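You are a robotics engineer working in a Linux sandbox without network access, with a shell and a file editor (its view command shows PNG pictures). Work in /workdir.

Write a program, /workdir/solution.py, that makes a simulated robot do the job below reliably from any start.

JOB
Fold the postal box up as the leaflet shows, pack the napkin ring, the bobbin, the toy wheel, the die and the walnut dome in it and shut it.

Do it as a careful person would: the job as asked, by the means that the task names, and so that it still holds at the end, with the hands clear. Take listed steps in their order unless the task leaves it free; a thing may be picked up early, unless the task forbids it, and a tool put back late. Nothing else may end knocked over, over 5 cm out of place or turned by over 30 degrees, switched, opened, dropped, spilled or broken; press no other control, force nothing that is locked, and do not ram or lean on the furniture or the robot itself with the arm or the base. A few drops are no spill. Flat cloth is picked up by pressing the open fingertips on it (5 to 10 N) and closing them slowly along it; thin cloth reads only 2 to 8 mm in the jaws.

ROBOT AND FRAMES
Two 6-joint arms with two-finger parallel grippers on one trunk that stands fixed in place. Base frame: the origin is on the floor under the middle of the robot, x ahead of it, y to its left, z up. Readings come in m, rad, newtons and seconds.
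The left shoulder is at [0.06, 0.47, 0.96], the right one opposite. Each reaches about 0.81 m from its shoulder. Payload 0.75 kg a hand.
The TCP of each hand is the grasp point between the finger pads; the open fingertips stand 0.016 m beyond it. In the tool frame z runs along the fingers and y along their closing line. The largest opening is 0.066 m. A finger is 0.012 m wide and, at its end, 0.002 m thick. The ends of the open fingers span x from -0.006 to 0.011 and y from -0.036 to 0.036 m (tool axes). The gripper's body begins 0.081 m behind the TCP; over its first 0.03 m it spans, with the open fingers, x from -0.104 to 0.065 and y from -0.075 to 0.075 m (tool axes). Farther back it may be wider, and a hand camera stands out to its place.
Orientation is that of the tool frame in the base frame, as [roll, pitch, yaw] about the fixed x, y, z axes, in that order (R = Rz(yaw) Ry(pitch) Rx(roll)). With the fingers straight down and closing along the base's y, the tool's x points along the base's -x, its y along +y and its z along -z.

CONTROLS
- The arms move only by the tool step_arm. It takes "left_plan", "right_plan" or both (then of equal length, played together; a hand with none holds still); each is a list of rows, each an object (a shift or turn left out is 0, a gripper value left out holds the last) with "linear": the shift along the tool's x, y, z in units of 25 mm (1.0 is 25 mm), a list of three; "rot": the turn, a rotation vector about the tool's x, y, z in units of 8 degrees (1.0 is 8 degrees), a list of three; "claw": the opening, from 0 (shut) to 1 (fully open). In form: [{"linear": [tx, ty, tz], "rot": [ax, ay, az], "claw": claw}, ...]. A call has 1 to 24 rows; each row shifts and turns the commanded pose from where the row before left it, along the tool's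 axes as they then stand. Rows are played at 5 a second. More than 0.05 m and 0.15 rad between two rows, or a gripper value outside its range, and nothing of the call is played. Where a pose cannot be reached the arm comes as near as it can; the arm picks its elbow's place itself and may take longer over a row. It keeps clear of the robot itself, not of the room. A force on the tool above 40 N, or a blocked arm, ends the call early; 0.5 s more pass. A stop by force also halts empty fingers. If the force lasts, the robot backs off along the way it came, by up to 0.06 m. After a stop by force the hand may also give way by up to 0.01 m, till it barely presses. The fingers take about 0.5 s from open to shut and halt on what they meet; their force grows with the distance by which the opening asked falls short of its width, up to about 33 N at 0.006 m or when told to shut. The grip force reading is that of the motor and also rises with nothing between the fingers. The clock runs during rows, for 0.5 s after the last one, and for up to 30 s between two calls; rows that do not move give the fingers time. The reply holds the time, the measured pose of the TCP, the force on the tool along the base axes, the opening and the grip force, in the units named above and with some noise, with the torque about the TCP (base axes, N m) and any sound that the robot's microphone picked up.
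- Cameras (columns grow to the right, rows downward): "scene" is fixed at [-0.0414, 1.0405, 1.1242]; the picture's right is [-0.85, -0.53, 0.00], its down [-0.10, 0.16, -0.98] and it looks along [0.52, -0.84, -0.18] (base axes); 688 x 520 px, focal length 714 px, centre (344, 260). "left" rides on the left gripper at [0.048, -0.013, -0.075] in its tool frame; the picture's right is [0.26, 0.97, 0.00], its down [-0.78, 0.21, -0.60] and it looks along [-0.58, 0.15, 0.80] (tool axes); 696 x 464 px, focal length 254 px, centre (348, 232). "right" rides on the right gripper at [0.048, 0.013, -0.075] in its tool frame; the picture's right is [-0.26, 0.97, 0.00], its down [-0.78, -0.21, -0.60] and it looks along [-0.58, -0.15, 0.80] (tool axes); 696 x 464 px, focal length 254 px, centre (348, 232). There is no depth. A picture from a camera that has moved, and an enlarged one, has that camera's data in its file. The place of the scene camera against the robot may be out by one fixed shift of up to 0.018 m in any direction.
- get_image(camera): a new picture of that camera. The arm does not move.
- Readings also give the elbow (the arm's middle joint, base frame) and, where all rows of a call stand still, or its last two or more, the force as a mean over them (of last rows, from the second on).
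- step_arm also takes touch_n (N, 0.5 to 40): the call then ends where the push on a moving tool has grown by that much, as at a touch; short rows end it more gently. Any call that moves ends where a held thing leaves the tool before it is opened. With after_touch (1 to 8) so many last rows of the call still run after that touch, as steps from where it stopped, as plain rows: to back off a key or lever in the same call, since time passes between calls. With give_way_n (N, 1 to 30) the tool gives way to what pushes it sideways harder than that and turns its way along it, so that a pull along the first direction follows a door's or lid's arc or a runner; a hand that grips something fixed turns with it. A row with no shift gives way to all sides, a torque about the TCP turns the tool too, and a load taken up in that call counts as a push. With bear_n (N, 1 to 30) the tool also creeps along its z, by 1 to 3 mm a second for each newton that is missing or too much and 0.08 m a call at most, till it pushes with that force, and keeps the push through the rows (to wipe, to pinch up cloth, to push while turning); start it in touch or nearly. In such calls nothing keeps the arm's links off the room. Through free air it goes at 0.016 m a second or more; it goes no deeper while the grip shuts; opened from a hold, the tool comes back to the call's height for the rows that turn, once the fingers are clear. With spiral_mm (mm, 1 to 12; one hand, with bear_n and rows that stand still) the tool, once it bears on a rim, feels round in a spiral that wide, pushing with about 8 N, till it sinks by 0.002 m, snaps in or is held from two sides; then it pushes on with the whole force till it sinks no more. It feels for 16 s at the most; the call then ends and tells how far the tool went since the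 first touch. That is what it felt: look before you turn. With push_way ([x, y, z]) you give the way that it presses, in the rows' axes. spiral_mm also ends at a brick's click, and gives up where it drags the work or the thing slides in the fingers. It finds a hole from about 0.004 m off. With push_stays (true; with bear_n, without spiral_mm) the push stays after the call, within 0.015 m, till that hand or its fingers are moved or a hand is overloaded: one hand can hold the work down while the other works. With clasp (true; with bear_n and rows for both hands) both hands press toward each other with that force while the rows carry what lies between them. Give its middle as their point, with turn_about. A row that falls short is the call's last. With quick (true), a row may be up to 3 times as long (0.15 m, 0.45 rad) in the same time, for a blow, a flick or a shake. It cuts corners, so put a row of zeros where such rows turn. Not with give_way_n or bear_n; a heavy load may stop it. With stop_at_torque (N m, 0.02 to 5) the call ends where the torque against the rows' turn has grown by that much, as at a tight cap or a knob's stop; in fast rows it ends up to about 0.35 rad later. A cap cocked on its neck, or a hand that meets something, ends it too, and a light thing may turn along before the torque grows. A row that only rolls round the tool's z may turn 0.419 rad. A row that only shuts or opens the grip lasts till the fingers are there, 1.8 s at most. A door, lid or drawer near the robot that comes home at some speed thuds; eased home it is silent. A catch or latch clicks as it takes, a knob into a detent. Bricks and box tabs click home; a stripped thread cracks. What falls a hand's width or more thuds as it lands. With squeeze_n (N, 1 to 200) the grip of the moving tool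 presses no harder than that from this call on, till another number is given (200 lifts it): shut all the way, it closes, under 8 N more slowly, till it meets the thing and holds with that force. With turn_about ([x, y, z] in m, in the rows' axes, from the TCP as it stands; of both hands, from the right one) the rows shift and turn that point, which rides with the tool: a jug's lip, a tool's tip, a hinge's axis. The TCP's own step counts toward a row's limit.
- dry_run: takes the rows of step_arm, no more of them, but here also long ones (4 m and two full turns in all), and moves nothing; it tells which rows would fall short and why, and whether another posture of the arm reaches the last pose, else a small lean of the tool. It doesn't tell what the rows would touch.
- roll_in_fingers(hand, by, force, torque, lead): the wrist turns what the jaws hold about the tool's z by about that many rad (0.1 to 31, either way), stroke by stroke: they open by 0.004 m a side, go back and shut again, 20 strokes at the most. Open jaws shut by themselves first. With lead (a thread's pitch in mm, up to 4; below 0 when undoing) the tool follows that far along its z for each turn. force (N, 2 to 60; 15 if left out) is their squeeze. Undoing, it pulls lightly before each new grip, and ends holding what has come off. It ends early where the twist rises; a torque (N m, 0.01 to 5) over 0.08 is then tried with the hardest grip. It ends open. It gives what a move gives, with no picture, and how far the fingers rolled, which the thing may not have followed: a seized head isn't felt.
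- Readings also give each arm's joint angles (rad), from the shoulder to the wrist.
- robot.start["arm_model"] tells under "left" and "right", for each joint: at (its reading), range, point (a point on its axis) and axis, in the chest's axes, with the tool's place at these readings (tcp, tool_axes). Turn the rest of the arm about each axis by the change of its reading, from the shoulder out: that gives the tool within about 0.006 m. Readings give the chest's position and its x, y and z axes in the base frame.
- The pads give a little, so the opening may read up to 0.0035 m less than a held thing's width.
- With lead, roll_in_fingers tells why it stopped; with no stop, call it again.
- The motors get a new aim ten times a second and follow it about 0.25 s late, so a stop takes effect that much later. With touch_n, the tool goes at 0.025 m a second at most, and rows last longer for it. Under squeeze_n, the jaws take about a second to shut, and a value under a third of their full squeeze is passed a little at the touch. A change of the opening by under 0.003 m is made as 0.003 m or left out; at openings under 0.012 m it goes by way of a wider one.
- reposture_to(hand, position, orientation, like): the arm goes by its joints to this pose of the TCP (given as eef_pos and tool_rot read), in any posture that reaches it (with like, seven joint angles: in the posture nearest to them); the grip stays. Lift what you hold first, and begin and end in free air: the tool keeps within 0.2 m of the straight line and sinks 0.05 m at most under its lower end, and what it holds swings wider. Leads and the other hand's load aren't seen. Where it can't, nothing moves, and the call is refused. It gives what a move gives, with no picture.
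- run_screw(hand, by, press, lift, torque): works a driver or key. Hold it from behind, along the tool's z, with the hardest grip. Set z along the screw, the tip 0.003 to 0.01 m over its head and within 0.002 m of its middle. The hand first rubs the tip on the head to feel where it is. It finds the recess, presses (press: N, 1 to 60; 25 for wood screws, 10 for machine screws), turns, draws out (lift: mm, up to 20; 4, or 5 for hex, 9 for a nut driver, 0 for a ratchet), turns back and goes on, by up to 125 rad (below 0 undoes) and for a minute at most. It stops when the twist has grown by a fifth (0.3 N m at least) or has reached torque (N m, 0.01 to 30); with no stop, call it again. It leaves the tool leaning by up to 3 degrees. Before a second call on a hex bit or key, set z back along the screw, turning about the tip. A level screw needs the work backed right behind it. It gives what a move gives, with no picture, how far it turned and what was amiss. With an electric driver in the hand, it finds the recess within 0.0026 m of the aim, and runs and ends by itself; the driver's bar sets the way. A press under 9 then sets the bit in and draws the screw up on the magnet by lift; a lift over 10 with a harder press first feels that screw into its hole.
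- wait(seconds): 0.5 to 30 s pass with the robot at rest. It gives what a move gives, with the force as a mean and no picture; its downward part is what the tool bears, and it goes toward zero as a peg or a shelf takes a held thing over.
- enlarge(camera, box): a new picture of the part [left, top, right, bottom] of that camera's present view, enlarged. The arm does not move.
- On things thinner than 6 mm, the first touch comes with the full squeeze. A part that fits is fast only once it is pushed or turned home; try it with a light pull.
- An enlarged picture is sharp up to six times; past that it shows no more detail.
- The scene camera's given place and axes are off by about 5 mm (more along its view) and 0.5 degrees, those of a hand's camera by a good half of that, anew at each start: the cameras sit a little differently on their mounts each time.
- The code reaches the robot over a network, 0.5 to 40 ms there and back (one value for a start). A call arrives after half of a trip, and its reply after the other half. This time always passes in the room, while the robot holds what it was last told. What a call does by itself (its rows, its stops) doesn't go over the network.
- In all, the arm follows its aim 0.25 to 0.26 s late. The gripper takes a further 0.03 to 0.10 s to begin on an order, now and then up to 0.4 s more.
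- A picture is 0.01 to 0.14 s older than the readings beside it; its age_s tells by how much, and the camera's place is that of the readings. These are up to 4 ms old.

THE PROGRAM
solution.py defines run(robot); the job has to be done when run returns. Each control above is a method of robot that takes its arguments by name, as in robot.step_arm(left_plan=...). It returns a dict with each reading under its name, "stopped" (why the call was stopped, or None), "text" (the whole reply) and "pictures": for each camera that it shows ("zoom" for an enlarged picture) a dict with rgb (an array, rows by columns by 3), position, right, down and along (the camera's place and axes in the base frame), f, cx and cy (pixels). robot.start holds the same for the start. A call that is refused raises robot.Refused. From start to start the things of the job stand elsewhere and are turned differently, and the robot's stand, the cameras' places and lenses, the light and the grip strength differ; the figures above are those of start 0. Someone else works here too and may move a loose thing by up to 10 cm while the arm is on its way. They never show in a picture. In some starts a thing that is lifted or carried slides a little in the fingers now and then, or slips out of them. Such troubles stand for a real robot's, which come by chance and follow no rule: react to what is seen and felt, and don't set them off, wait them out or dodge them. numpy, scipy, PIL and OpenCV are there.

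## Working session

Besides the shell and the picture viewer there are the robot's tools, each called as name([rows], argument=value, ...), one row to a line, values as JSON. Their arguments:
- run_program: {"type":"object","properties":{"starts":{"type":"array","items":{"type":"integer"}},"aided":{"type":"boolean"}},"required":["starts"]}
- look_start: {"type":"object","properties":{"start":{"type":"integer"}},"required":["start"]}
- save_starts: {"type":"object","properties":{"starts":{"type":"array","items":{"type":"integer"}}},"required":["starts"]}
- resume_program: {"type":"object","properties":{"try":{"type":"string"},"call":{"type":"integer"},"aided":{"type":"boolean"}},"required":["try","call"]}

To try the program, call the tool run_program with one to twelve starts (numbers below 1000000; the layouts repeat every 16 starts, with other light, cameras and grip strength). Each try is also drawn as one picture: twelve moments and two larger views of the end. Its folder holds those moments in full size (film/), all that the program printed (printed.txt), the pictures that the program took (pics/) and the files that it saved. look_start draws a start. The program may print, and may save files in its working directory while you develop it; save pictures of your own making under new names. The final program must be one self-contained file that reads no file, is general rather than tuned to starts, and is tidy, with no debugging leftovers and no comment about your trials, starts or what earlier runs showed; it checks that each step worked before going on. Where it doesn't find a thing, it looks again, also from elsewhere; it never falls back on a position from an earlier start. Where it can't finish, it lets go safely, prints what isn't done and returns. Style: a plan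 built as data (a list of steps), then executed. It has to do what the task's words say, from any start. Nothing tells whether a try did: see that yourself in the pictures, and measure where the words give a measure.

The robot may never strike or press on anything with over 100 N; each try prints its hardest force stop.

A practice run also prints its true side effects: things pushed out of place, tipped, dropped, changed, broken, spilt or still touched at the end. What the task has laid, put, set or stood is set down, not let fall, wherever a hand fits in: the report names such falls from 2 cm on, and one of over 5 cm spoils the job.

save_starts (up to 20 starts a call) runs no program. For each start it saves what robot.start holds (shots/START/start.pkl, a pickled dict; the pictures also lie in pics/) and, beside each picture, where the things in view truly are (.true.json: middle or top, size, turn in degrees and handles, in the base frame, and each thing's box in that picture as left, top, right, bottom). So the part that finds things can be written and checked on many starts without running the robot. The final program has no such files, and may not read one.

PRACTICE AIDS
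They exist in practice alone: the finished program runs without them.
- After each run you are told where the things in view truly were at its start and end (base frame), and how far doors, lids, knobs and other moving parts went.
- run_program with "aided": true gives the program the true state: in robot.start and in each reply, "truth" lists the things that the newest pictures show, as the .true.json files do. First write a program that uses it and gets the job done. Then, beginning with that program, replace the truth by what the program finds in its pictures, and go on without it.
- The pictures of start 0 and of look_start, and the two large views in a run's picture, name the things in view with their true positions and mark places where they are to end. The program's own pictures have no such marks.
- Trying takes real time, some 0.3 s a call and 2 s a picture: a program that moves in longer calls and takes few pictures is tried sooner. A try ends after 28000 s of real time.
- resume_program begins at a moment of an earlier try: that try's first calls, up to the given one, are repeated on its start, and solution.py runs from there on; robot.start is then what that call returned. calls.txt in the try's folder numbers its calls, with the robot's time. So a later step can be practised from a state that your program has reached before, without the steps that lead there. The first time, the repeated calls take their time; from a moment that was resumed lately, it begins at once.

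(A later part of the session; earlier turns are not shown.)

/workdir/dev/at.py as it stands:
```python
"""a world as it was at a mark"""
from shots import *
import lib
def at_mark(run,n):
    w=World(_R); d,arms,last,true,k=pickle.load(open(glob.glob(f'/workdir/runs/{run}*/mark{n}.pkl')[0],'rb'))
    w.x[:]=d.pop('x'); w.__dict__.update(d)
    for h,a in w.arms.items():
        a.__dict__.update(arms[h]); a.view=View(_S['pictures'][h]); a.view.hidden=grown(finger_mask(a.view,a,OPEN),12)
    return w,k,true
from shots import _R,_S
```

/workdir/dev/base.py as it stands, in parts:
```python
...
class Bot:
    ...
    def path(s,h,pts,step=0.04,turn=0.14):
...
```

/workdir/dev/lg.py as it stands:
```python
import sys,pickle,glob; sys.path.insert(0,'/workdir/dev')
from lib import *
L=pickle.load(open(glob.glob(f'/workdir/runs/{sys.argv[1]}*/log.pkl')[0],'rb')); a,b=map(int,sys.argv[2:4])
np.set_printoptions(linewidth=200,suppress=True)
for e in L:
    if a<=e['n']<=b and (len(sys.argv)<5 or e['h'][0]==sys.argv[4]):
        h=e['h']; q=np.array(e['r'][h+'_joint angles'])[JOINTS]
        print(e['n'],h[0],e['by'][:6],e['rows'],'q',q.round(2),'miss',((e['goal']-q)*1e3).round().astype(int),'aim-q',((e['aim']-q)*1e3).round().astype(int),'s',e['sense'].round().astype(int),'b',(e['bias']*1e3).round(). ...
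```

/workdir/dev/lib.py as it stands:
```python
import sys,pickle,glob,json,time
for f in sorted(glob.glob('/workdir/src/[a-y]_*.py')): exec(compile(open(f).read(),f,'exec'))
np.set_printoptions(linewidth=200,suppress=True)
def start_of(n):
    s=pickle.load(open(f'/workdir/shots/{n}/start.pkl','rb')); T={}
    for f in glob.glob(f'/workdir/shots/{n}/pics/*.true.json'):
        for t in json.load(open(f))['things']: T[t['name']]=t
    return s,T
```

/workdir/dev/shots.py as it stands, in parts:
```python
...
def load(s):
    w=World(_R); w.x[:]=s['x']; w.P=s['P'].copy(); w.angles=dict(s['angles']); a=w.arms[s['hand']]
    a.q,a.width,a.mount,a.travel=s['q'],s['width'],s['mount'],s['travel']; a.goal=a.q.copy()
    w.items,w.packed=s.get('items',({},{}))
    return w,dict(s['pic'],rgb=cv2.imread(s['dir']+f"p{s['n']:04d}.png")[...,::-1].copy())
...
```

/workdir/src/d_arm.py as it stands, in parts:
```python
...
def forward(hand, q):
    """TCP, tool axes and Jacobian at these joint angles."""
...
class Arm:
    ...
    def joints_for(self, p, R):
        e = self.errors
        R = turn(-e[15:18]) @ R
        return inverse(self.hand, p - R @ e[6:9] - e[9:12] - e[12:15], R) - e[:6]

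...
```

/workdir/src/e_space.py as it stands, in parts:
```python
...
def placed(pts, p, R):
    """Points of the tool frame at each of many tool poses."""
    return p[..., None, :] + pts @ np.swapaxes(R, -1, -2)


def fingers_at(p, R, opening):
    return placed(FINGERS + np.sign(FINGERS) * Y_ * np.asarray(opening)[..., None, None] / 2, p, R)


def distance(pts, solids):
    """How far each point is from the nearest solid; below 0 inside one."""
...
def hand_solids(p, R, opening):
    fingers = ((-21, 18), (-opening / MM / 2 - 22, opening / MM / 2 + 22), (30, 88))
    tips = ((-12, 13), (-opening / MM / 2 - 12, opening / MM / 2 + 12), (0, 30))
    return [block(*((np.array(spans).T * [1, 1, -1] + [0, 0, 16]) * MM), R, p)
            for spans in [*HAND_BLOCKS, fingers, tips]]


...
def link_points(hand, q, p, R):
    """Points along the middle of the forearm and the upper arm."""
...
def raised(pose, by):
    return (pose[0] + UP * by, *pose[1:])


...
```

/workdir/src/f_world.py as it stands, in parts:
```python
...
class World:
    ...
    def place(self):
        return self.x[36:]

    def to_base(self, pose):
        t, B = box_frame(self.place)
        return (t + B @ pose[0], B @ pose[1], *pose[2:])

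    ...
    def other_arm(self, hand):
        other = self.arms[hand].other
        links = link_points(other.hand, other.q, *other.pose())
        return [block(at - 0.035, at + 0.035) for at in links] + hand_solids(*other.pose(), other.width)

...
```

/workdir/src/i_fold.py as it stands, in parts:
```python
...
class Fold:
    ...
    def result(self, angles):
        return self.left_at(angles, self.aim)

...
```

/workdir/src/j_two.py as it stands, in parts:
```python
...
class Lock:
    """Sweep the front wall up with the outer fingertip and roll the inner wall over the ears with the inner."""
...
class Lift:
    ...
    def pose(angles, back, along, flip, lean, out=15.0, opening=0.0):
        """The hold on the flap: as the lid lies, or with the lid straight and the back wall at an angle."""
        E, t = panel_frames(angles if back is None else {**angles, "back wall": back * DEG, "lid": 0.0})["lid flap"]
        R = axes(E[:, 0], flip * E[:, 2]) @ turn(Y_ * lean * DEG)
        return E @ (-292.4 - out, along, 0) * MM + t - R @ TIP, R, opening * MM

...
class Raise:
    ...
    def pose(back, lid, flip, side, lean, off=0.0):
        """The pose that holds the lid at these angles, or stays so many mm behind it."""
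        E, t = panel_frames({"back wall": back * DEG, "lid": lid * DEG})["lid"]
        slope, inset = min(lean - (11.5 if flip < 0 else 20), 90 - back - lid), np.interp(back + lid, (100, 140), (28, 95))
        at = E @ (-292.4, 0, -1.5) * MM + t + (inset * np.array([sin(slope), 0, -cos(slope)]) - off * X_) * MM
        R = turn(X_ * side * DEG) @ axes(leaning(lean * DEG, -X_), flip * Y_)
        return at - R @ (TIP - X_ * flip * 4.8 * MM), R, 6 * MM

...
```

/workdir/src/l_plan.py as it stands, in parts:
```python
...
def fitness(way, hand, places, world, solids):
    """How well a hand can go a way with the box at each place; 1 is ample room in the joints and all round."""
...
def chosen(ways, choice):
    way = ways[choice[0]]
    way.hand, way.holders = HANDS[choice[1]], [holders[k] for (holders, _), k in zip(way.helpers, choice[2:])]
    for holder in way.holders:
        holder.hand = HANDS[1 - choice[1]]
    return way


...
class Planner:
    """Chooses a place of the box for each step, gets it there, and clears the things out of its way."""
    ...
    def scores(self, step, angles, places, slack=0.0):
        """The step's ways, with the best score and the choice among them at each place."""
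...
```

```bash
cd /workdir && awk '/^MARK.*\[10\]/{p=1} p' runs/104_start14/out.txt | grep -vE "sweep|pry|down:|drag|roll (7|9|10|11|12|14)" | cut -c1-190 | head -120
```

```text
MARK 409 833s 897s  [10] fold the inner wall to 16 degrees
  route from [-0.209  0.476] 93 -> here right cost 0.41 score 0.89 {'most': 34} (1, -10)
   T 413 {left side: 88}
  413 look r n 69 good 0.93 dx [-2.3  0.1 -0.3] err [2.6 5.3] 0.2 {'wall top': (0, 0), 'inner wall': (0, 0)}
 417 touch: r tips [181.1 -0.1 -0.4] [115.1 -0.1 2.2] lag [-0.5 0.1 0.2] F [ 1. -2. 15.] w 66.0/66.0 sq 0
   T 430 {inner wall: 14, wall top: 2}
  doubt 11.0  430 look r n 240 good 0.94 dx [ 3.2  1.4 -0. ] err [4.6 3.8] 0.1 {'wall top': (5, 2), 'inner wall': (7, 14)}
  route from [-0.21   0.477] 93 -> here right cost 0.41 score 0.89 {'most': 34} (1, -10)
  432 look r n 72 good 1.00 dx [-1.7 -0.8 -0.2] err [3.9 5. ] 0.0 {'wall top': (5, 2), 'inner wall': (7, 14)}
 436 touch: r tips [178.8 1.9 -0.3] [113.7 1.9 2.6] lag [ 0.6 -1.8 -0. ] F [-8. 7. 13.] w 65.1/66.0 sq 0
   T 449 {inner wall: 28, box: (0.474, -0.21, 93.0, 0)}
  doubt 10.9  449 look r n 376 good 0.93 dx [ 2.9 -0.5  0.1] err [4.6 3.1] 0.0 {'wall top': (12, 2), 'inner wall': (15, 28)}
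MARK 449 906s 947s  [11] bend the inner wall to 40 degrees
  route from [-0.212  0.476] 93 -> [-0.008  0.483] 91 left cost 0.18 score 0.94 {'most': 108} (1, -9)
  454 spot bobbin 0.93 moved [-0.8  1.5] err [-4.9  0.4] {'wal': 5.9, 'toy': 10.1, 'die': 15.2, 'bob': 2.2, 'nap': 24.9}
 457 took bobbin: l tips [ 367.3 -102.2 14. ] [390.1 -81.8 14.1] lag [-0.8 -1. 3.2] F [1. 2. 2.] w 30.6/0.0 sq 18
 463 left bobbin: l tips [ 499. -113.9 72.7] [511.2 -76.2 73. ] lag [-0.9 -0.9 4.1] F [-1. -0. -2.] w 39.6/39.6 sq 0
  route from [-0.212  0.476] 93 -> [-0.008  0.483] 91 left cost 0.18 score 0.94 {'most': 108} (1, -9)
   T 467 {bobbin: (0.548, 0.306, 0.756, 0)}
  467 look r n 84 good 1.00 dx [-1.3 -1.2  0. ] err [3.7 4.4] 0.1 
   T 479 {right front ear: 87, left side: 87, right back ear: 88, left back ear: 90, box: (0.485, -0.045, 92.0, 0)}
  doubt 0.8  479 look r n 155 good 0.95 dx [40.3  2.3 -0.7] err [0.6 4.2] 0.8 
  route from [-0.046  0.485] 93 -> here left cost 0.28 score 0.87 {'most': 108} (1, -18)
   T 482 {inner wall: 27}
  482 look r n 70 good 0.97 dx [-0.3  1.1  0.1] err [1.5 4.3] 0.7 
 488 pin: r tips [-58.6 0.4 0.9] [-63.9 0.4 0.9] lag [ 1.1 -0.4 0.6] F [-7. 10. 20.] w 5.3/4.0 sq 0
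  489 look l n 120 good 0.99 dx [ 0.5  0.1 -0.2] err [1.6 4. ] 0.8 {'front wall': (0, 0), 'wall top': (13, 2), 'inner wall': (16, 27)}
 492 wedged: l tips [159.4 0.4 8.5] [134.3 0.5 33.5] lag [-0.5 -0.5 -0.3] F [2. 2. 3.] w 35.4/36.0 sq 0
 494 grip: l tips [151.3 -0. 17. ] [150. -0. 18.3] lag [ 0. -0. -0.7] F [-2. -1. 1.] w 1.8/0.0 sq 30
 495 led (0, 108): l tips [132.5 1.9 19.9] [130.7 1.9 19.4] lag [-1.3 -1.8 2. ] F [-1. 3. 15.] w 1.8/0.0 sq 30
 496 led (0, 49.8): l tips [152.1 1. 16.6] [150.8 1. 17.7] lag [-1.9 -1. 0.7] F [1. 0. 1.] w 1.8/0.0 sq 30
  doubt 10.5  501 look l n 270 good 0.99 dx [ 0.3 -5.3 -0.3] err [2.6 1.6] 0.6 {'front wall': (-1, None), 'wall top': (25, None), 'inner wall': (26, None)}
MARK 501 1014s 1340s  [12] fold the inner wall to 74 degrees
  route from [-0.047  0.486] 94 -> [0.032 0.483] 91 left cost 0.21 score 0.94 {'most': 30} (-1, 10)
  505 look r n 87 good 1.00 dx [-1.2 -0.5  0.1] err [2.3 2.5] 0.5 
   T 514 {box: (0.481, 0.018, 92.0, 0)}
  doubt 0.8  514 look r n 136 good 0.93 dx [16.6  1.9  0.5] err [1.6 4.5] 0.1 
  route from [0.017 0.483] 92 -> [0.032 0.483] 91 left cost 0.21 score 0.94 {'most': 30} (-1, 10)
   T 519 {inner wall: 48}
  519 look l n 108 good 0.98 dx [ 1.3 -0.3  0.2] err [1.4 3.7] 0.1 
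   T 527 {right front ear: 82, box: (0.479, 0.031, 91.0, 0)}
  doubt 0.8  527 look l n 165 good 0.89 dx [ 1.  -1.5  0.2] err [2.3 3.6] 0.6 
  route from [0.029 0.482] 92 -> here left cost 0.21 score 0.95 {'most': 30} (-1, 10)
  531 look l n 83 good 0.89 dx [ 0.3 -0.2 -0.1] err [2.3 3.5] 0.6 {'wall top': (23, 2), 'inner wall': (25, 48)}
 535 touch: l tips [101. 0.7 3.2] [166.7 0.8 -0.7] lag [ 0.6 -0.8 -1.2] F [ 2. 2. 11.] w 65.8/66.0 sq 0
 538 roll 27 95 41.9: l tips [102.5 0.5 2.3] [139.3 0.7 19.6] lag [-1. 0.3 1.2] F [ 5. 2. 20.] w 40.7/41.9 sq 0
 539 roll 30 115 28.8: l tips [103.8 0.8 2.3] [128.6 0.7 16.3] lag [-2.4 0.1 1. ] F [ 8. 4. 22.] w 28.5/28.8 sq 0
 540 roll 30 135 22.6: l tips [104.4 0.9 2.3] [125.1 0.8 13.9] lag [-3.7 -0. 0.7] F [ 4. 0. 26.] w 23.7/22.6 sq 0
   T 546 {inner wall: 66, wall top: 4, box: (0.482, 0.024, 92.0, 0)}
  doubt 8.9  546 look l n 357 good 0.90 dx [7.4 0.3 0.6] err [2.3 3.2] -0.0 {'wall top': (32, 4), 'inner wall': (39, 66)}
  route from [0.022 0.485] 92 -> here left cost 0.43 score 0.87 {'most': 30} (1, -20)
  549 look l n 54 good 0.83 dx [ 1.8 -0.2 -0. ] err [2.2 2. ] 0.0 {'wall top': (30, 4), 'inner wall': (39, 66)}
 553 touch: l tips [154.4 1. 0.5] [89.4 1. 4.6] lag [-0.3 -0.9 -1.6] F [ 5. 5. 14.] w 65.1/66.0 sq 1
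 555 roll 26 96 51.5: l tips [136.2 1.8 23.4] [89.3 1.7 2.5] lag [ 0.2 -0.6 1.7] F [ 2. 1. 21.] w 51.3/51.5 sq 0
 556 roll 30 123 35.9: l tips [121.8 2.4 19.8] [90.9 2.4 2.9] lag [-0.9 -1.2 1.5] F [ 6. 4. 19.] w 35.2/35.9 sq 0
 557 roll 30 150 23.9: l tips [111.8 2.3 14.1] [90.8 2.3 2.6] lag [-1.2 -1.2 1.6] F [ 8. 5. 20.] w 23.9/23.9 sq 0
   T 564 {inner wall: 86, wall top: 8}
  doubt 9.7  564 look l n 376 good 0.92 dx [-1.   0.8  0.1] err [2.6 4.6] -0.1 {'wall top': (45, 8), 'inner wall': (50, 86)}
MARK 564 1142s 1429s  [13] bend the front wall to 13 degrees
  route from [0.021 0.485] 92 -> here left cost 0.11 score 1.20 {'most': 120} (1, -9)
  568 look r n 116 good 0.97 dx [ 0.4 -0.6  0. ] err [2.3 4.4] -0.1 
 574 pin: r tips [-58.3 -0.9 2.7] [-62.6 1.6 1.6] lag [ 0.4 -0.3 0.3] F [-2. 2. 24.] w 5.1/4.0 sq 0
  575 look l n 58 good 0.84 dx [-0.3 -0.1 -0. ] err [2.3 4.6] -0.0 {'front wall': (0, 0), 'wall top': (13, 8), 'inner wall': (84, 86)}
 578 wedged: l tips [136.9 14.7 24.3] [100.6 14.7 19.7] lag [-1. 0.4 -1.1] F [3. 4. 1.] w 36.6/36.0 sq 0
 580 grip: l tips [133.7 15.8 21.6] [132. 15.8 21.4] lag [ 1.4 -0.8 -0.1] F [-5. -4. -0.] w 1.8/0.0 sq 31
 581 led (50, 120): l tips [108.9 15.4 57.6] [107.3 15.4 56.7] lag [-0.3 -0.3 -0.1] F [10. 6. -1.] w 1.8/0.0 sq 31
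 582 led (21, np.float64(118.19500850704932)): l tips [123.2 15.9 35.9] [121.6 15.9 35. ] lag [ 1. -0.8 1.9] F [-7. -5. -3.] w 1.8/0.0 sq 32
   T 588 {right front ear: 83, box: (0.481, 0.021, 92.0, 0)}
  doubt 11.7  588 look l n 329 good 0.97 dx [ 3.4 -3.1 -0.4] err [1.  2.7] 0.3 {'front wall': (20, None), 'wall top': (11, None), 'inner wall': (83, 86)}
MARK 588 1191s 1466s  [14] lock the front wall
  route from [0.018 0.482] 92 -> here left cost 0.07 score 0.84 {'tilt': -45} (1, 0)
   T 594 {front wall: 20}
  594 look r n 92 good 0.93 dx [-1.3  0.7 -0.4] err [1.2 3.8] 0.1 
 599 pin: r tips [-1.1 -1.4 3. ] [3.5 1.2 3.1] lag [-1.1 0. 0.3] F [ 6. -5. 27.] w 5.3/4.0 sq 0
  600 look l n 120 good 1.00 dx [ 0.5 -0.4  0. ] err [1.1 3.5] 0.2 {'front wall': (20, 20), 'wall top': (11, 8), 'inner wall': (83, 86)}
 603 wedged: l tips [119.7 -22.6 2.6] [ 72.9 -22.3 49.2] lag [-0.5 0.4 -0.2] F [3. 4. 2.] w 66.0/66.0 sq 0
 607 upright: l tips [ 87.9 -19.5 27.3] [ 41.1 -19.9 73.8] lag [ 1.9 -2.2 0.7] F [5. 3. 2.] w 66.0/66.0 sq 0
 616 roll 152: l tips [ 90.3 -19.2 16.9] [ 65.3 -19.2 14.6] lag [-0.6 -2.6 5.7] F [-4. -4. 0.] w 25.1/24.3 sq 1
 617 roll 168: l tips [ 88. -20. 16.8] [ 69.2 -19.9 15.2] lag [ 2.1 -2. 0.1] F [-6. -4. -0.] w 18.9/17.1 sq 8
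   CLIP 621 row 11 (row 11: the arm would meet the other arm; short by 0.004 m and 0.0 rad)
   T 629 {right side: 88, right front ear: 88, wall top: 11, front wall: 52, left front ear: 89, left side: 88}
  doubt 9.4  629 look l n 365 good 0.85 dx [-1.   1.1  0.3] err [3.4 1.1] 0.5 {'front wall': (43, 52), 'wall top': (48, 11), 'inner wall': (52, 86)}
  route from [0.017 0.483] 92 -> here left cost 0.07 score 0.60 {'tilt': -45} (1, 0)
  636 look r n 112 good 0.88 dx [-2.3 -1.6 -0.4] err [2.4 3.1] 0.6 
 642 pin: r tips [-1.8 -2. 2.9] [2.9 0.8 2.9] lag [-0.5 0.6 0.4] F [ 5. -5. 23.] w 5.5/4.0 sq 0
  643 look l n 137 good 0.97 dx [ 1.4 -0.1 -0.4] err [2.5 2.3] 0.5 {'front wall': (52, 52), 'wall top': (46, 11), 'inner wall': (51, 86)}
 646 wedged: l tips [103.4 -22.3 21.9] [ 56.6 -22.5 68.4] lag [-1.6 0.3 1.1] F [2. 4. 2.] w 66.0/66.0 sq 0
 650 upright: l tips [ 88.3 -20.6 28.2] [ 41.6 -20.3 74.9] lag [ 1.4 -1.5 -0.3] F [6. 5. 2.] w 66.0/66.0 sq 0
 659 roll 152: l tips [ 88.9 -19.7 18.1] [ 65.5 -19.7 15.9] lag [ 0.1 -2.2 4.5] F [-4. -2. 0.] w 23.5/24.3 sq 1
 660 roll 168: l tips [ 87.1 -20.4 17.8] [ 68.7 -20.3 16.2] lag [ 2.7 -1.6 -0.9] F [-7. -6. 4.] w 18.4/17.1 sq 5
   CLIP 664 row 12 (row 12: the arm would meet the other arm; short by 0.012 m and 0.0 rad)
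   T 672 {box: (0.478, 0.02, 91.0, 0)}
  doubt 9.5  672 look l n 351 good 0.85 dx [-0.8  0.3  0.1] err [3.6 1.4] 0.4 {'front wall': (43, 52), 'wall top': (48, 11), 'inner wall': (52, 86)}
  route from [0.016 0.482] 91 -> here left cost 0.07 score 0.59 {'tilt': -45} (1, 0)
  679 look r n 118 good 0.90 dx [-2.2 -0.7 -0.8] err [3.1 3.3] 0.4 
 685 pin: r tips [-1. -1. 2.6] [2.4 0.9 2.6] lag [-0.6 0. 0.8] F [ 5. -5. 26.] w 3.9/4.0 sq 0
  686 look l n 138 good 0.97 dx [ 1.4  0.1 -0.4] err [3.2 2.6] 0.3 {'front wall': (52, 52), 'wall top': (47, 11), 'inner wall': (51, 86)}
 689 wedged: l tips [103.4 -22. 22.8] [ 56.7 -22.2 69.5] lag [-1.7 0. 0. ] F [4. 4. 1.] w 66.0/66.0 sq 0
 693 upright: l tips [ 88. -20. 28.1] [ 41.2 -19.8 74.6] lag [ 1.8 -2. -0.1] F [6. 5. 2.] w 66.0/66.0 sq 0
 702 roll 152: l tips [ 87.8 -20.3 18.9] [ 65.6 -20.2 16.9] lag [ 0.5 -1.7 3.6] F [-6. -5. 1.] w 22.3/24.3 sq 1
 703 roll 168: l tips [ 86.8 -21. 18.6] [ 68.5 -20.9 17.1] lag [ 3. -1.1 -1.8] F [-7. -7. 3.] w 18.4/17.1 sq 7
   CLIP 707 row 12 (row 12: the arm would meet the other arm; short by 0.013 m and 0.0 rad)
   T 715 {box: (0.478, 0.017, 91.0, 0)}
  doubt 9.3  715 look l n 377 good 0.88 dx [-0.4 -0.9 -0.2] err [2.1 2.7] 0.1 {'front wall': (52, 52), 'wall top': (13, 11), 'inner wall': (84, 86)}
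  doubt 9.9  718 look l n 378 good 0.98 dx [ 0.2 -0.4 -0.3] err [1.9 2.5] 0.1 {'front wall': (52, 52), 'wall top': (11, 11), 'inner wall': (82, 86)}
  route from [0.014 0.48 ] 91 -> here left cost 0.07 score 0.56 {'tilt': -45} (1, 0)
  724 look r n 111 good 0.97 dx [-0.4 -0.   0.2] err [1.9 2.8] 0.1 
 730 pin: r tips [ 0.3 -1.2 3.3] [3.6 0.7 3.3] lag [-1.8 0.2 0.1] F [ 9. -7. 22.] w 3.9/4.0 sq 0
  731 look l n 169 good 0.98 dx [ 0.1 -0.   0. ] err [1.9 2.8] 0.1 {'front wall': (53, 52), 'wall top': (12, 11), 'inner wall': (83, 86)}
 734 wedged: l tips [104.4 -22.1 22.5] [ 57.9 -22.2 69.4] lag [-1.3 0.1 0.4] F [3. 3. 2.] w 66.0/66.0 sq 0
 738 upright: l tips [ 87.4 -20.9 27.6] [ 40.8 -20.7 74.2] lag [ 2.2 -1.1 0.4] F [5. 4. 2.] w 66.0/66.0 sq 0
   STOP 746 stopped in row 3 (left hand): the held thing left the tool; the commanded pose is now the measured one
 749 roll 152: l tips [ 88.2 -19.5 21.9] [ 65.3 -19.3 19.8] lag [ 0.4 -2.6 0.6] F [ 0. 2. -2.] w 23.0/24.3 sq 1
   STOP 750 stopped in row 2 (left hand): the held thing left the tool; the commanded pose is now the measured one
 752 roll 168: l tips [ 87.4 -22.6 19.8] [ 69.2 -22.5 18.4] lag [ 2.3 0.5 -3. ] F [1. 3. 3.] w 18.2/17.1 sq 4
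   CLIP 756 row 12 (row 12: the arm would meet the other arm; short by 0.008 m and 0.0 rad)
   T 764 {wall top: 12}
  doubt 9.7  764 look l n 306 good 0.88 dx [-2.9 -4.3 -1. ] err [-1.5  5.5] 0.9 {'front wall': (51, 52), 'wall top': (49, 12), 'inner wall': (47, 86)}
Traceback (most recent call last):
  File "/workdir/dev/rig.py", line 106, in go
```

```bash
cd /workdir && cat dev/selfcol.py | head -40; cat > /tmp/cl.py <<'E'
import sys; sys.path.insert(0,'/workdir/dev')
from lib import *
import glob
L=pickle.load(open('/workdir/runs/104_start14/log.pkl','rb'))
last={}
for e in L:
    h=e['h']; last[h]=e
    if e['n'] in (621,664,707,756):
        print(e['n'],e['by'])
        S={}
        for k in HANDS:
            q=np.array(last[k]['r'][k+'_joint angles'])[JOINTS]; p,R,_=forward(k,q); lp=link_points(k,q,p,R); S[k]=(p,R,lp,last[k]['r'][k+'_grip_width'])
            print('  ',k,q.round(2),'tcp',p.round(3),'z',R[:,2].round(2),'x',R[:,0].round(2),'elbow',lp[0].round(3),'wrist',lp[6].round(3))
        for a,b in (HANDS,HANDS[::-1]):
            p,R,lp,wd=S[a]; sol=hand_solids(S[b][0],S[b][1],S[b][3])
            print('   ',a,'links to',b,'hand',(distance(lp,sol)/MM).round(),'body',[round(distance(placed(BODY,p,R),[s]).min()/MM) for s in sol])
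        print('    links',round(cdist(S['left'][2],S['right'][2]).min()/MM))
E
python /tmp/cl.py; grep -h "would meet" runs/*/out.txt | wc -l; grep -l "would meet" runs/*/out.txt; grep -n "bobbin" runs/104_start15/out.txt | cut -c1-260 | tail -14
```

```text
import sys; sys.path.insert(0,'/workdir/dev')
from rig import *
def rows_for(cur,poses):
    p0,R0=cur; rows=[]
    for p,R in poses:
        rows.append({"linear":(R0.T@(p-p0)/.025).tolist(),"rot":(turn_of(R0.T@R)/(8*DEG)).tolist()}); p0,R0=p,R
    return rows
def rand_R(rng,most=45):
    return axes(leaning(rng.uniform(0,most)*DEG,level(rng.uniform(0,7))),level(rng.uniform(0,7)))
def gap(hand,p,R,solids,op):
    q=inverse(hand,p,R)
    if not joint_margin(q[None])>0.08: return np.nan
    return min(distance(np.vstack([placed(BODY,p,R),fingers_at(p,R,op)]),solids).min(),distance(link_points(hand,q,p,R),solids).min()-.035)
def sample(robot,w,hand,rng,solids,box,dirs,out,kind):
    a=w.arms[hand]
    for _ in range(4000):
        R=rand_R(rng); p=rng.uniform(*box); g=gap(hand,p,R,solids,a.width)
        if not -.008<g<.002: continue
        d=dirs(p); poses=[(p+d*.004*k,R) for k in range(18,-1,-1)]
        gs=[gap(hand,*poses[k],solids,a.width) for k in (0,9)]
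        if not (gs[0]>.04 and gs[1]>g): continue
        q0=inverse(hand,*poses[0]); qs=np.linspace(a.q,q0,6)[1:-1]
        lead=[forward(hand,q-np.array([0,.25,0,0,0,0])*np.sin(np.pi*(k+1)/5))[:2] for k,q in enumerate(qs)]
        try: r=robot.dry_run(**{hand+'_plan':rows_for(a.command,lead+poses)})
        except robot.Refused as e: print('refused',e); continue
        out.append(dict(kind=kind,hand=hand,poses=poses,text=r['text'],width=a.width,oq=a.other.q.copy(),ocmd=a.other.command,owidth=a.other.width)); return
def run(robot):
    w,k=begin(robot); rng=np.random.default_rng(int(abs(robot.start['left_eef_pos'][0])*1e4)); out=[]
    for h,a in w.arms.items(): a.swing([a.q-[0,.25,0,0,0,0],a.joints_for(*rest_pose(h)[:2])])
    for op in (OPEN,.004):
        for h,a in w.arms.items(): a.grip(op)
        for n in range(70):
            h=HANDS[n%2]; sg=1 if h=='left' else -1
            sample(robot,w,h,rng,ROBOT,([.18,min(-.1*sg,.45*sg),.75],[.33,max(-.1*sg,.45*sg),.85]),lambda p:unit(np.array([1,0,rng.uniform(0,1.2)])),out,'body')
    for n in range(10):
        h=HANDS[n%2]; a=w.arms[h]; o=a.other; sg=1 if h=='left' else -1
        a.swing(a.joints_for(*rest_pose(h)[:2]),(OPEN,.004,.03)[n%3])
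        while True:
            p=rng.uniform([.28,-.12,.95],[.42,.12,.97]); R=rand_R(rng,35); q=inverse(o.hand,p,R)
            if joint_margin(q[None])>.1: break
621 swing
   left [0.7  1.09 0.73 0.   1.38 0.72] tcp [0.499 0.099 0.774] z [-0.04  0.03 -1.  ] x [-1.   -0.03  0.04] elbow [0.285 0.281 1.046] wrist [0.507 0.093 0.973]
   right [ 1.11  0.86  0.82 -0.38  1.05  2.39] tcp [0.407 0.079 0.908] z [ 0.47  0.22 -0.85] x [-0.4   0.92  0.01] elbow [ 0.179 -0.232  1.111] wrist [0.313 0.035 1.078]
    left links to right hand [171. 127.  84.  56.  41.  45.  67. 223. 276.] body [42, 60, 54, 64, 79, 30, 17]
    right links to left hand [288. 253. 229. 207. 202. 188. 165. 330. 369.] body [95, 77, 107, 144, 34, 117, 155]
    links 187
664 swing
   left [0.7  1.1  0.7  0.   1.39 0.72] tcp [0.5   0.097 0.774] z [-0.04  0.03 -1.  ] x [-1.   -0.01  0.04] elbow [0.285 0.28  1.043] wrist [0.508 0.091 0.974]
   right [ 1.11  0.86  0.83 -0.39  1.04  2.41] tcp [0.408 0.08  0.906] z [ 0.48  0.22 -0.85] x [-0.4   0.92  0.02] elbow [ 0.179 -0.232  1.11 ] wrist [0.312 0.035 1.076]
    left links to right hand [170. 126.  82.  55.  40.  44.  65. 222. 275.] body [40, 59, 52, 62, 77, 28, 15]
    right links to left hand [289. 251. 228. 206. 199. 189. 165. 327. 365.] body [92, 74, 106, 144, 34, 117, 155]
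    links 185
707 swing
   left [0.7  1.1  0.7  0.   1.39 0.71] tcp [0.501 0.096 0.775] z [-0.04  0.03 -1.  ] x [-1.   -0.01  0.03] elbow [0.285 0.28  1.043] wrist [0.508 0.091 0.975]
   right [ 1.11  0.86  0.83 -0.39  1.05  2.4 ] tcp [0.407 0.078 0.908] z [ 0.47  0.22 -0.85] x [-0.39  0.92  0.01] elbow [ 0.179 -0.232  1.112] wrist [0.312 0.034 1.079]
    left links to right hand [171. 127.  83.  54.  41.  45.  65. 223. 276.] body [41, 60, 53, 63, 78, 29, 16]
    right links to left hand [292. 248. 225. 207. 201. 187. 164. 330. 362.] body [93, 76, 106, 144, 34, 117, 155]
    links 186
756 swing
   left [0.7  1.1  0.7  0.   1.39 0.71] tcp [0.501 0.095 0.777] z [-0.03  0.02 -1.  ] x [-1.   -0.01  0.03] elbow [0.284 0.279 1.043] wrist [0.507 0.09  0.977]
   right [ 1.11  0.85  0.84 -0.41  1.03  2.42] tcp [0.408 0.078 0.908] z [ 0.49  0.22 -0.84] x [-0.39  0.92  0.01] elbow [ 0.178 -0.232  1.112] wrist [0.31  0.035 1.077]
    left links to right hand [170. 127.  83.  54.  41.  44.  65. 222. 275.] body [40, 58, 52, 62, 77, 27, 14]
    right links to left hand [292. 248. 225. 206. 199. 187. 165. 330. 360.] body [91, 74, 105, 144, 34, 116, 154]
    links 185
9
runs/070_start3/out.txt
runs/088_start2/out.txt
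runs/093_start0/out.txt
runs/104_start14/out.txt
173:  326 spot bobbin 0.94 moved [1.5 0.8] err [0.3 0.3] {'toy': 13.0, 'wal': 10.6, 'bob': 2.2, 'nap': 25.0, 'die': 15.1}
174: 329 took bobbin: l tips [222. -33.1 17.5] [250.6 -18.2 17.4] lag [-0.7 0.3 -0. ] F [-0. 1. 2.] w 32.3/0.0 sq 16
175: 335 left bobbin: l tips [396.6 -37.6 74.1] [426.6 -10.1 74. ] lag [ 0.4 -4.3 6.1] F [ 2. -9. -2.] w 40.7/40.5 sq 0
177:   T 340 {bobbin: (0.623, 0.206, 0.757, 90)}
430:   T 819 {back wall: 28, napkin ring: (0.428, -0.083, 0.818, 1), bobbin: (0.625, 0.202, 0.757, 90)}
433:MARK 823 1698s 1812s  [24] pack the bobbin
436:  826 spot bobbin 0.69 moved [-24.7  -3.8] err [3.5 0.7] {'toy': 17.3, 'wal': 16.7, 'bob': 11.7, 'die': 15.6}
437:Trying to pack the bobbin: the bobbin has moved.
448:  854 spot bobbin 0.72 moved [-3.  -0.7] err [0.1 0.2] {'toy': 18.0, 'wal': 18.0, 'bob': 9.7, 'die': 15.0}
449: 857 took bobbin: l tips [322.2 -5.2 13.5] [307.1 -24.7 13.5] lag [-0.6 -1.2 3.9] F [-0. 0. 1.] w 24.7/0.0 sq 15
450:   T 861 {bobbin: (0.422, -0.036, 0.817, 90)}
452: 865 left bobbin: l tips [14.2 4.5 76.9] [-18.9 8.9 77. ] lag [ 0.1 -0.6 2.4] F [-2. -7. -2.] w 33.4/33.7 sq 0
455:   T 870 {bobbin: (0.421, -0.039, 0.76, 90)}
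502:   T 974 {back wall: 87, lid: 94, left lid wing: 96, lid flap: 86, box: (0.425, -0.032, 53.0, 0), napkin ring: (0.426, -0.082, 0.757, 0), bobbin: (0.419, -0.035, 0.76, 90), die: (0.469, -0.026, 0.758, 0), walnut dome: (0.415, 0.01, 0.757, 0)}
```

View /workdir/runs/104_start14/film.png

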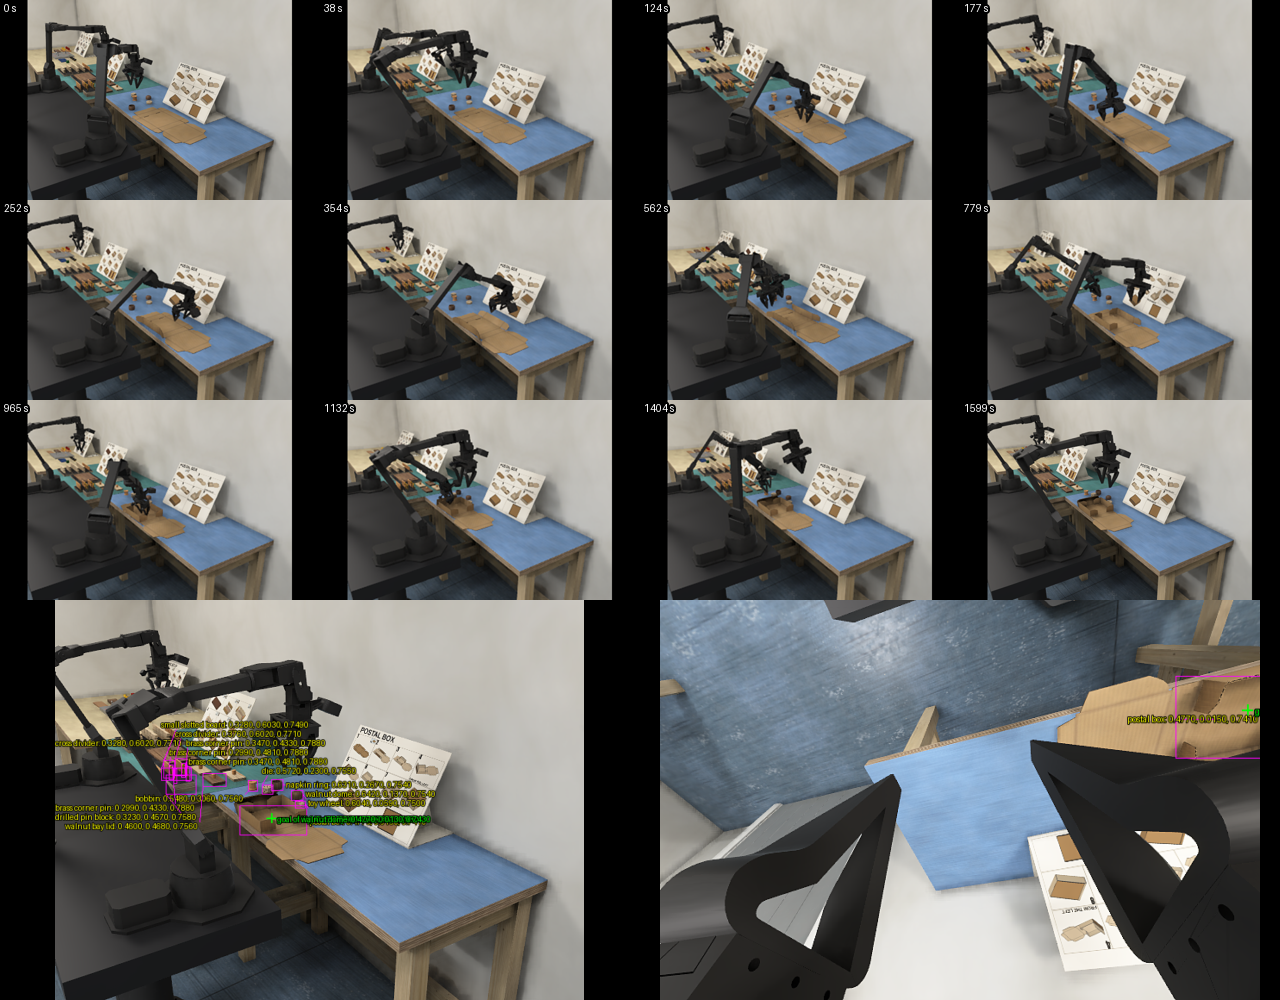

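```bash
cd /workdir && cat >> dev/at.py <<'E'
def at_call(run,mark,n):
    """a world at a mark, with the arms as they stood after call n"""
    w,k,true=at_mark(run,mark)
    for e in pickle.load(open(glob.glob(f'/workdir/runs/{run}*/log.pkl')[0],'rb')):
        if e['n']<=n:
            a=w.arms[e['h']]; a.q=np.array(e['r'][e['h']+'_joint angles'])[JOINTS]; a.goal=e['goal']; a.width=a.opening=e['r'][e['h']+'_grip_width']
    return w,k,true
E
cat > /tmp/cl2.py <<'E'
import sys; sys.path.insert(0,'/workdir/dev')
from at import *
w,k,true=at_mark('104_start14',588)
P=Planner(w); step=Lock()
ways,score,choice=P.scores(step,w.angles,w.place[None],.5); way=chosen(ways,choice[0]); pr=way.holders[1]
print(score,way.hand,way.jaws.at,way.jaws.flip,way.jaws.lean,pr.p[1],pr.R[1].round(2),len(way.helpers[1][1]))
w,k,true=at_call('104_start14',588,618)
w.angles={**step.result(w.angles),"wall top": 48 * DEG, "inner wall": 120 * DEG}
arm=w.arms['right']; print('start',arm.pose()[0],arm.pose()[1].round(2))
def detail(p,R):
    q=arm.joints_for(p,R); o=w.other_arm('right'); pts=np.vstack([placed(BODY,p,R),fingers_at(p,R,.004)])
    return round(distance(pts,o[:9]).min()/MM),round(distance(pts,o[9:]).min()/MM),round(distance(link_points('right',q,p,R),o).min()/MM-35)
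for up in (0,.02,.04,.06,.08,.1,.12):
    p,R,_=w.to_base(raised(pr.pose(1),up)); print(up,p.round(3),detail(p,R))
for h in way.helpers[1][1]:
    pr=way.helpers[1][0][h]; f=fitness(pr,'right',w.place[None],w,w.fixed)[0]
    if f>0: print(h,round(f,2),(pr.p[1]/MM).round(),pr.R[1][:,2].round(2),pr.R[1][:,0].round(2),[detail(*w.to_base(raised(pr.pose(1),up))[:2]) for up in (0,.03,.06,.1)])
E
OMP_NUM_THREADS=1 python /tmp/cl2.py; python dev/lg.py 104_start14 616 626 | cut -c1-200
```

```text
[0.83888339] left [ 0.0867 -0.022   0.    ] 1 0 [0.0784244  0.06852212 0.06361238] [[ 0.91  0.36  0.22]
 [ 0.42 -0.77 -0.48]
 [-0.    0.53 -0.85]] 8
start [ 0.40130722 -0.07083216  0.95312024] [[ 0.88 -0.31  0.37]
 [-0.4  -0.89  0.21]
 [ 0.26 -0.33 -0.9 ]]
0 [0.41  0.099 0.805] (12, 13, 44)
0.02 [0.41  0.099 0.825] (4, 15, 44)
0.04 [0.41  0.099 0.845] (-5, 15, 44)
0.06 [0.41  0.099 0.865] (-10, 15, 44)
0.08 [0.41  0.099 0.885] (-14, 15, 44)
0.1 [0.41  0.099 0.905] (-14, 15, 44)
0.12 [0.41  0.099 0.925] (-6, 26, 44)
58 0.88 [83. 71. 64.] [ 0.22 -0.48 -0.85] [-0.91 -0.42  0.  ] [(12, 14, 47), (-6, 15, 47), (-14, 15, 47), (-19, 15, 47)]
59 1.02 [78. 69. 64.] [ 0.22 -0.48 -0.85] [ 0.91  0.42 -0.  ] [(12, 13, 44), (-5, 15, 44), (-10, 15, 44), (-14, 15, 44)]
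66 0.83 [83. 73. 63.] [ 0.28 -0.59 -0.75] [-0.91 -0.42 -0.  ] [(26, 22, 70), (10, 17, 70), (-6, 15, 70), (-10, 15, 70)]
67 0.83 [78. 70. 63.] [ 0.28 -0.59 -0.75] [ 0.91  0.42 -0.  ] [(26, 20, 69), (9, 16, 69), (-5, 15, 69), (-5, 15, 69)]
616 l trace 2 q [0.7  1.1  0.7  0.   1.39 0.73] miss [-2 -9 -5 -3  3  0] aim-q [ -2 -29  -8  -2   5  -7] s [ 0  0  1 -1 -1  0] b [0 0 0] F [ 4 -4  0]
617 l trace 2 q [0.7  1.09 0.73 0.   1.38 0.72] miss [-4 -4  7 -5 -5  4] aim-q [ -6 -44   2  -6  -2  -7] s [-1 -1  1 -1 -1 -1] b [0 0 0] F [ 4 -6  0]
618 r swing 20 q [ 0.92  0.35  1.52 -0.22  0.91 -1.7 ] miss [ 0 -8  0  4 -5 -1] aim-q [  2  -7 -11   1  -1   2] s [ 1  1 -1 -1  1  1] b [0 0 0] F [-2 -4  0]
619 r swing 20 q [ 1.    0.45  1.3  -0.28  1.    0.02] miss [ 0 -8  1  0 -6  7] aim-q [  2  -9 -10  -3  -3   9] s [ 1  1 -1 -1  1  1] b [0 0 0] F [-3 -5 -1]
620 r swing 19 q [ 1.08  0.54  1.1  -0.35  1.08  1.7 ] miss [-1 -2 -3 -1 -4 -1] aim-q [  1  -5 -14  -3   0   2] s [ 1  1 -1 -1  1  1] b [0 0 0] F [-3 -8 -1]
621 r swing 18 q [ 1.11  0.86  0.82 -0.38  1.05  2.39] miss [ -1 122 -89   2 -25  -9] aim-q [   1  114 -100   -1  -29   -6] s [ 1  1 -1 -1 -1  1] b [0 0 0] F [-4 -9  1]
622 r move 8 q [ 1.19  0.58  1.08 -0.41  1.1   2.46] miss [  3 -13   1  -4   5   9] aim-q [  5 -56   2  -7   1  11] s [ 1 -1  1 -1 -1  1] b [0 0 0] F [4 8 1]
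623 l click 2 q [ 0.7   1.08  0.72 -0.    1.38  0.72] miss [ 1  1  9  1 -9  7] aim-q [ -1 -39   4   0  -6  -4] s [-1 -1  1 -1 -1 -1] b [0 0 0] F [-1  2 -1]
624 l move 9 q [ 0.69  1.    0.61 -0.    1.58  0.71] miss [ 2 -1 -9  0  8 -2] aim-q [  0 -50 -20  -2  12  -5] s [-1 -1 -1 -1  1 -1] b [0 0 0] F [ 1 -1 -1]
625 r swing 19 q [ 0.04 -0.38  1.83 -0.02  1.7   0.13] miss [ -2 -14   7   1  10   8] aim-q [ -4 -38   8   3  14   5] s [-1 -1  1  1  1 -1] b [0 0 0] F [4 1 2]
626 r swing 4 q [-0.01 -0.42  1.86  0.    1.73  0.02] miss [ -4 -17  11   2   2   1] aim-q [ -6 -40  12   4   6  -1] s [-1 -1  1  1  1 -1] b [0 0 0] F [4 0 2]
```

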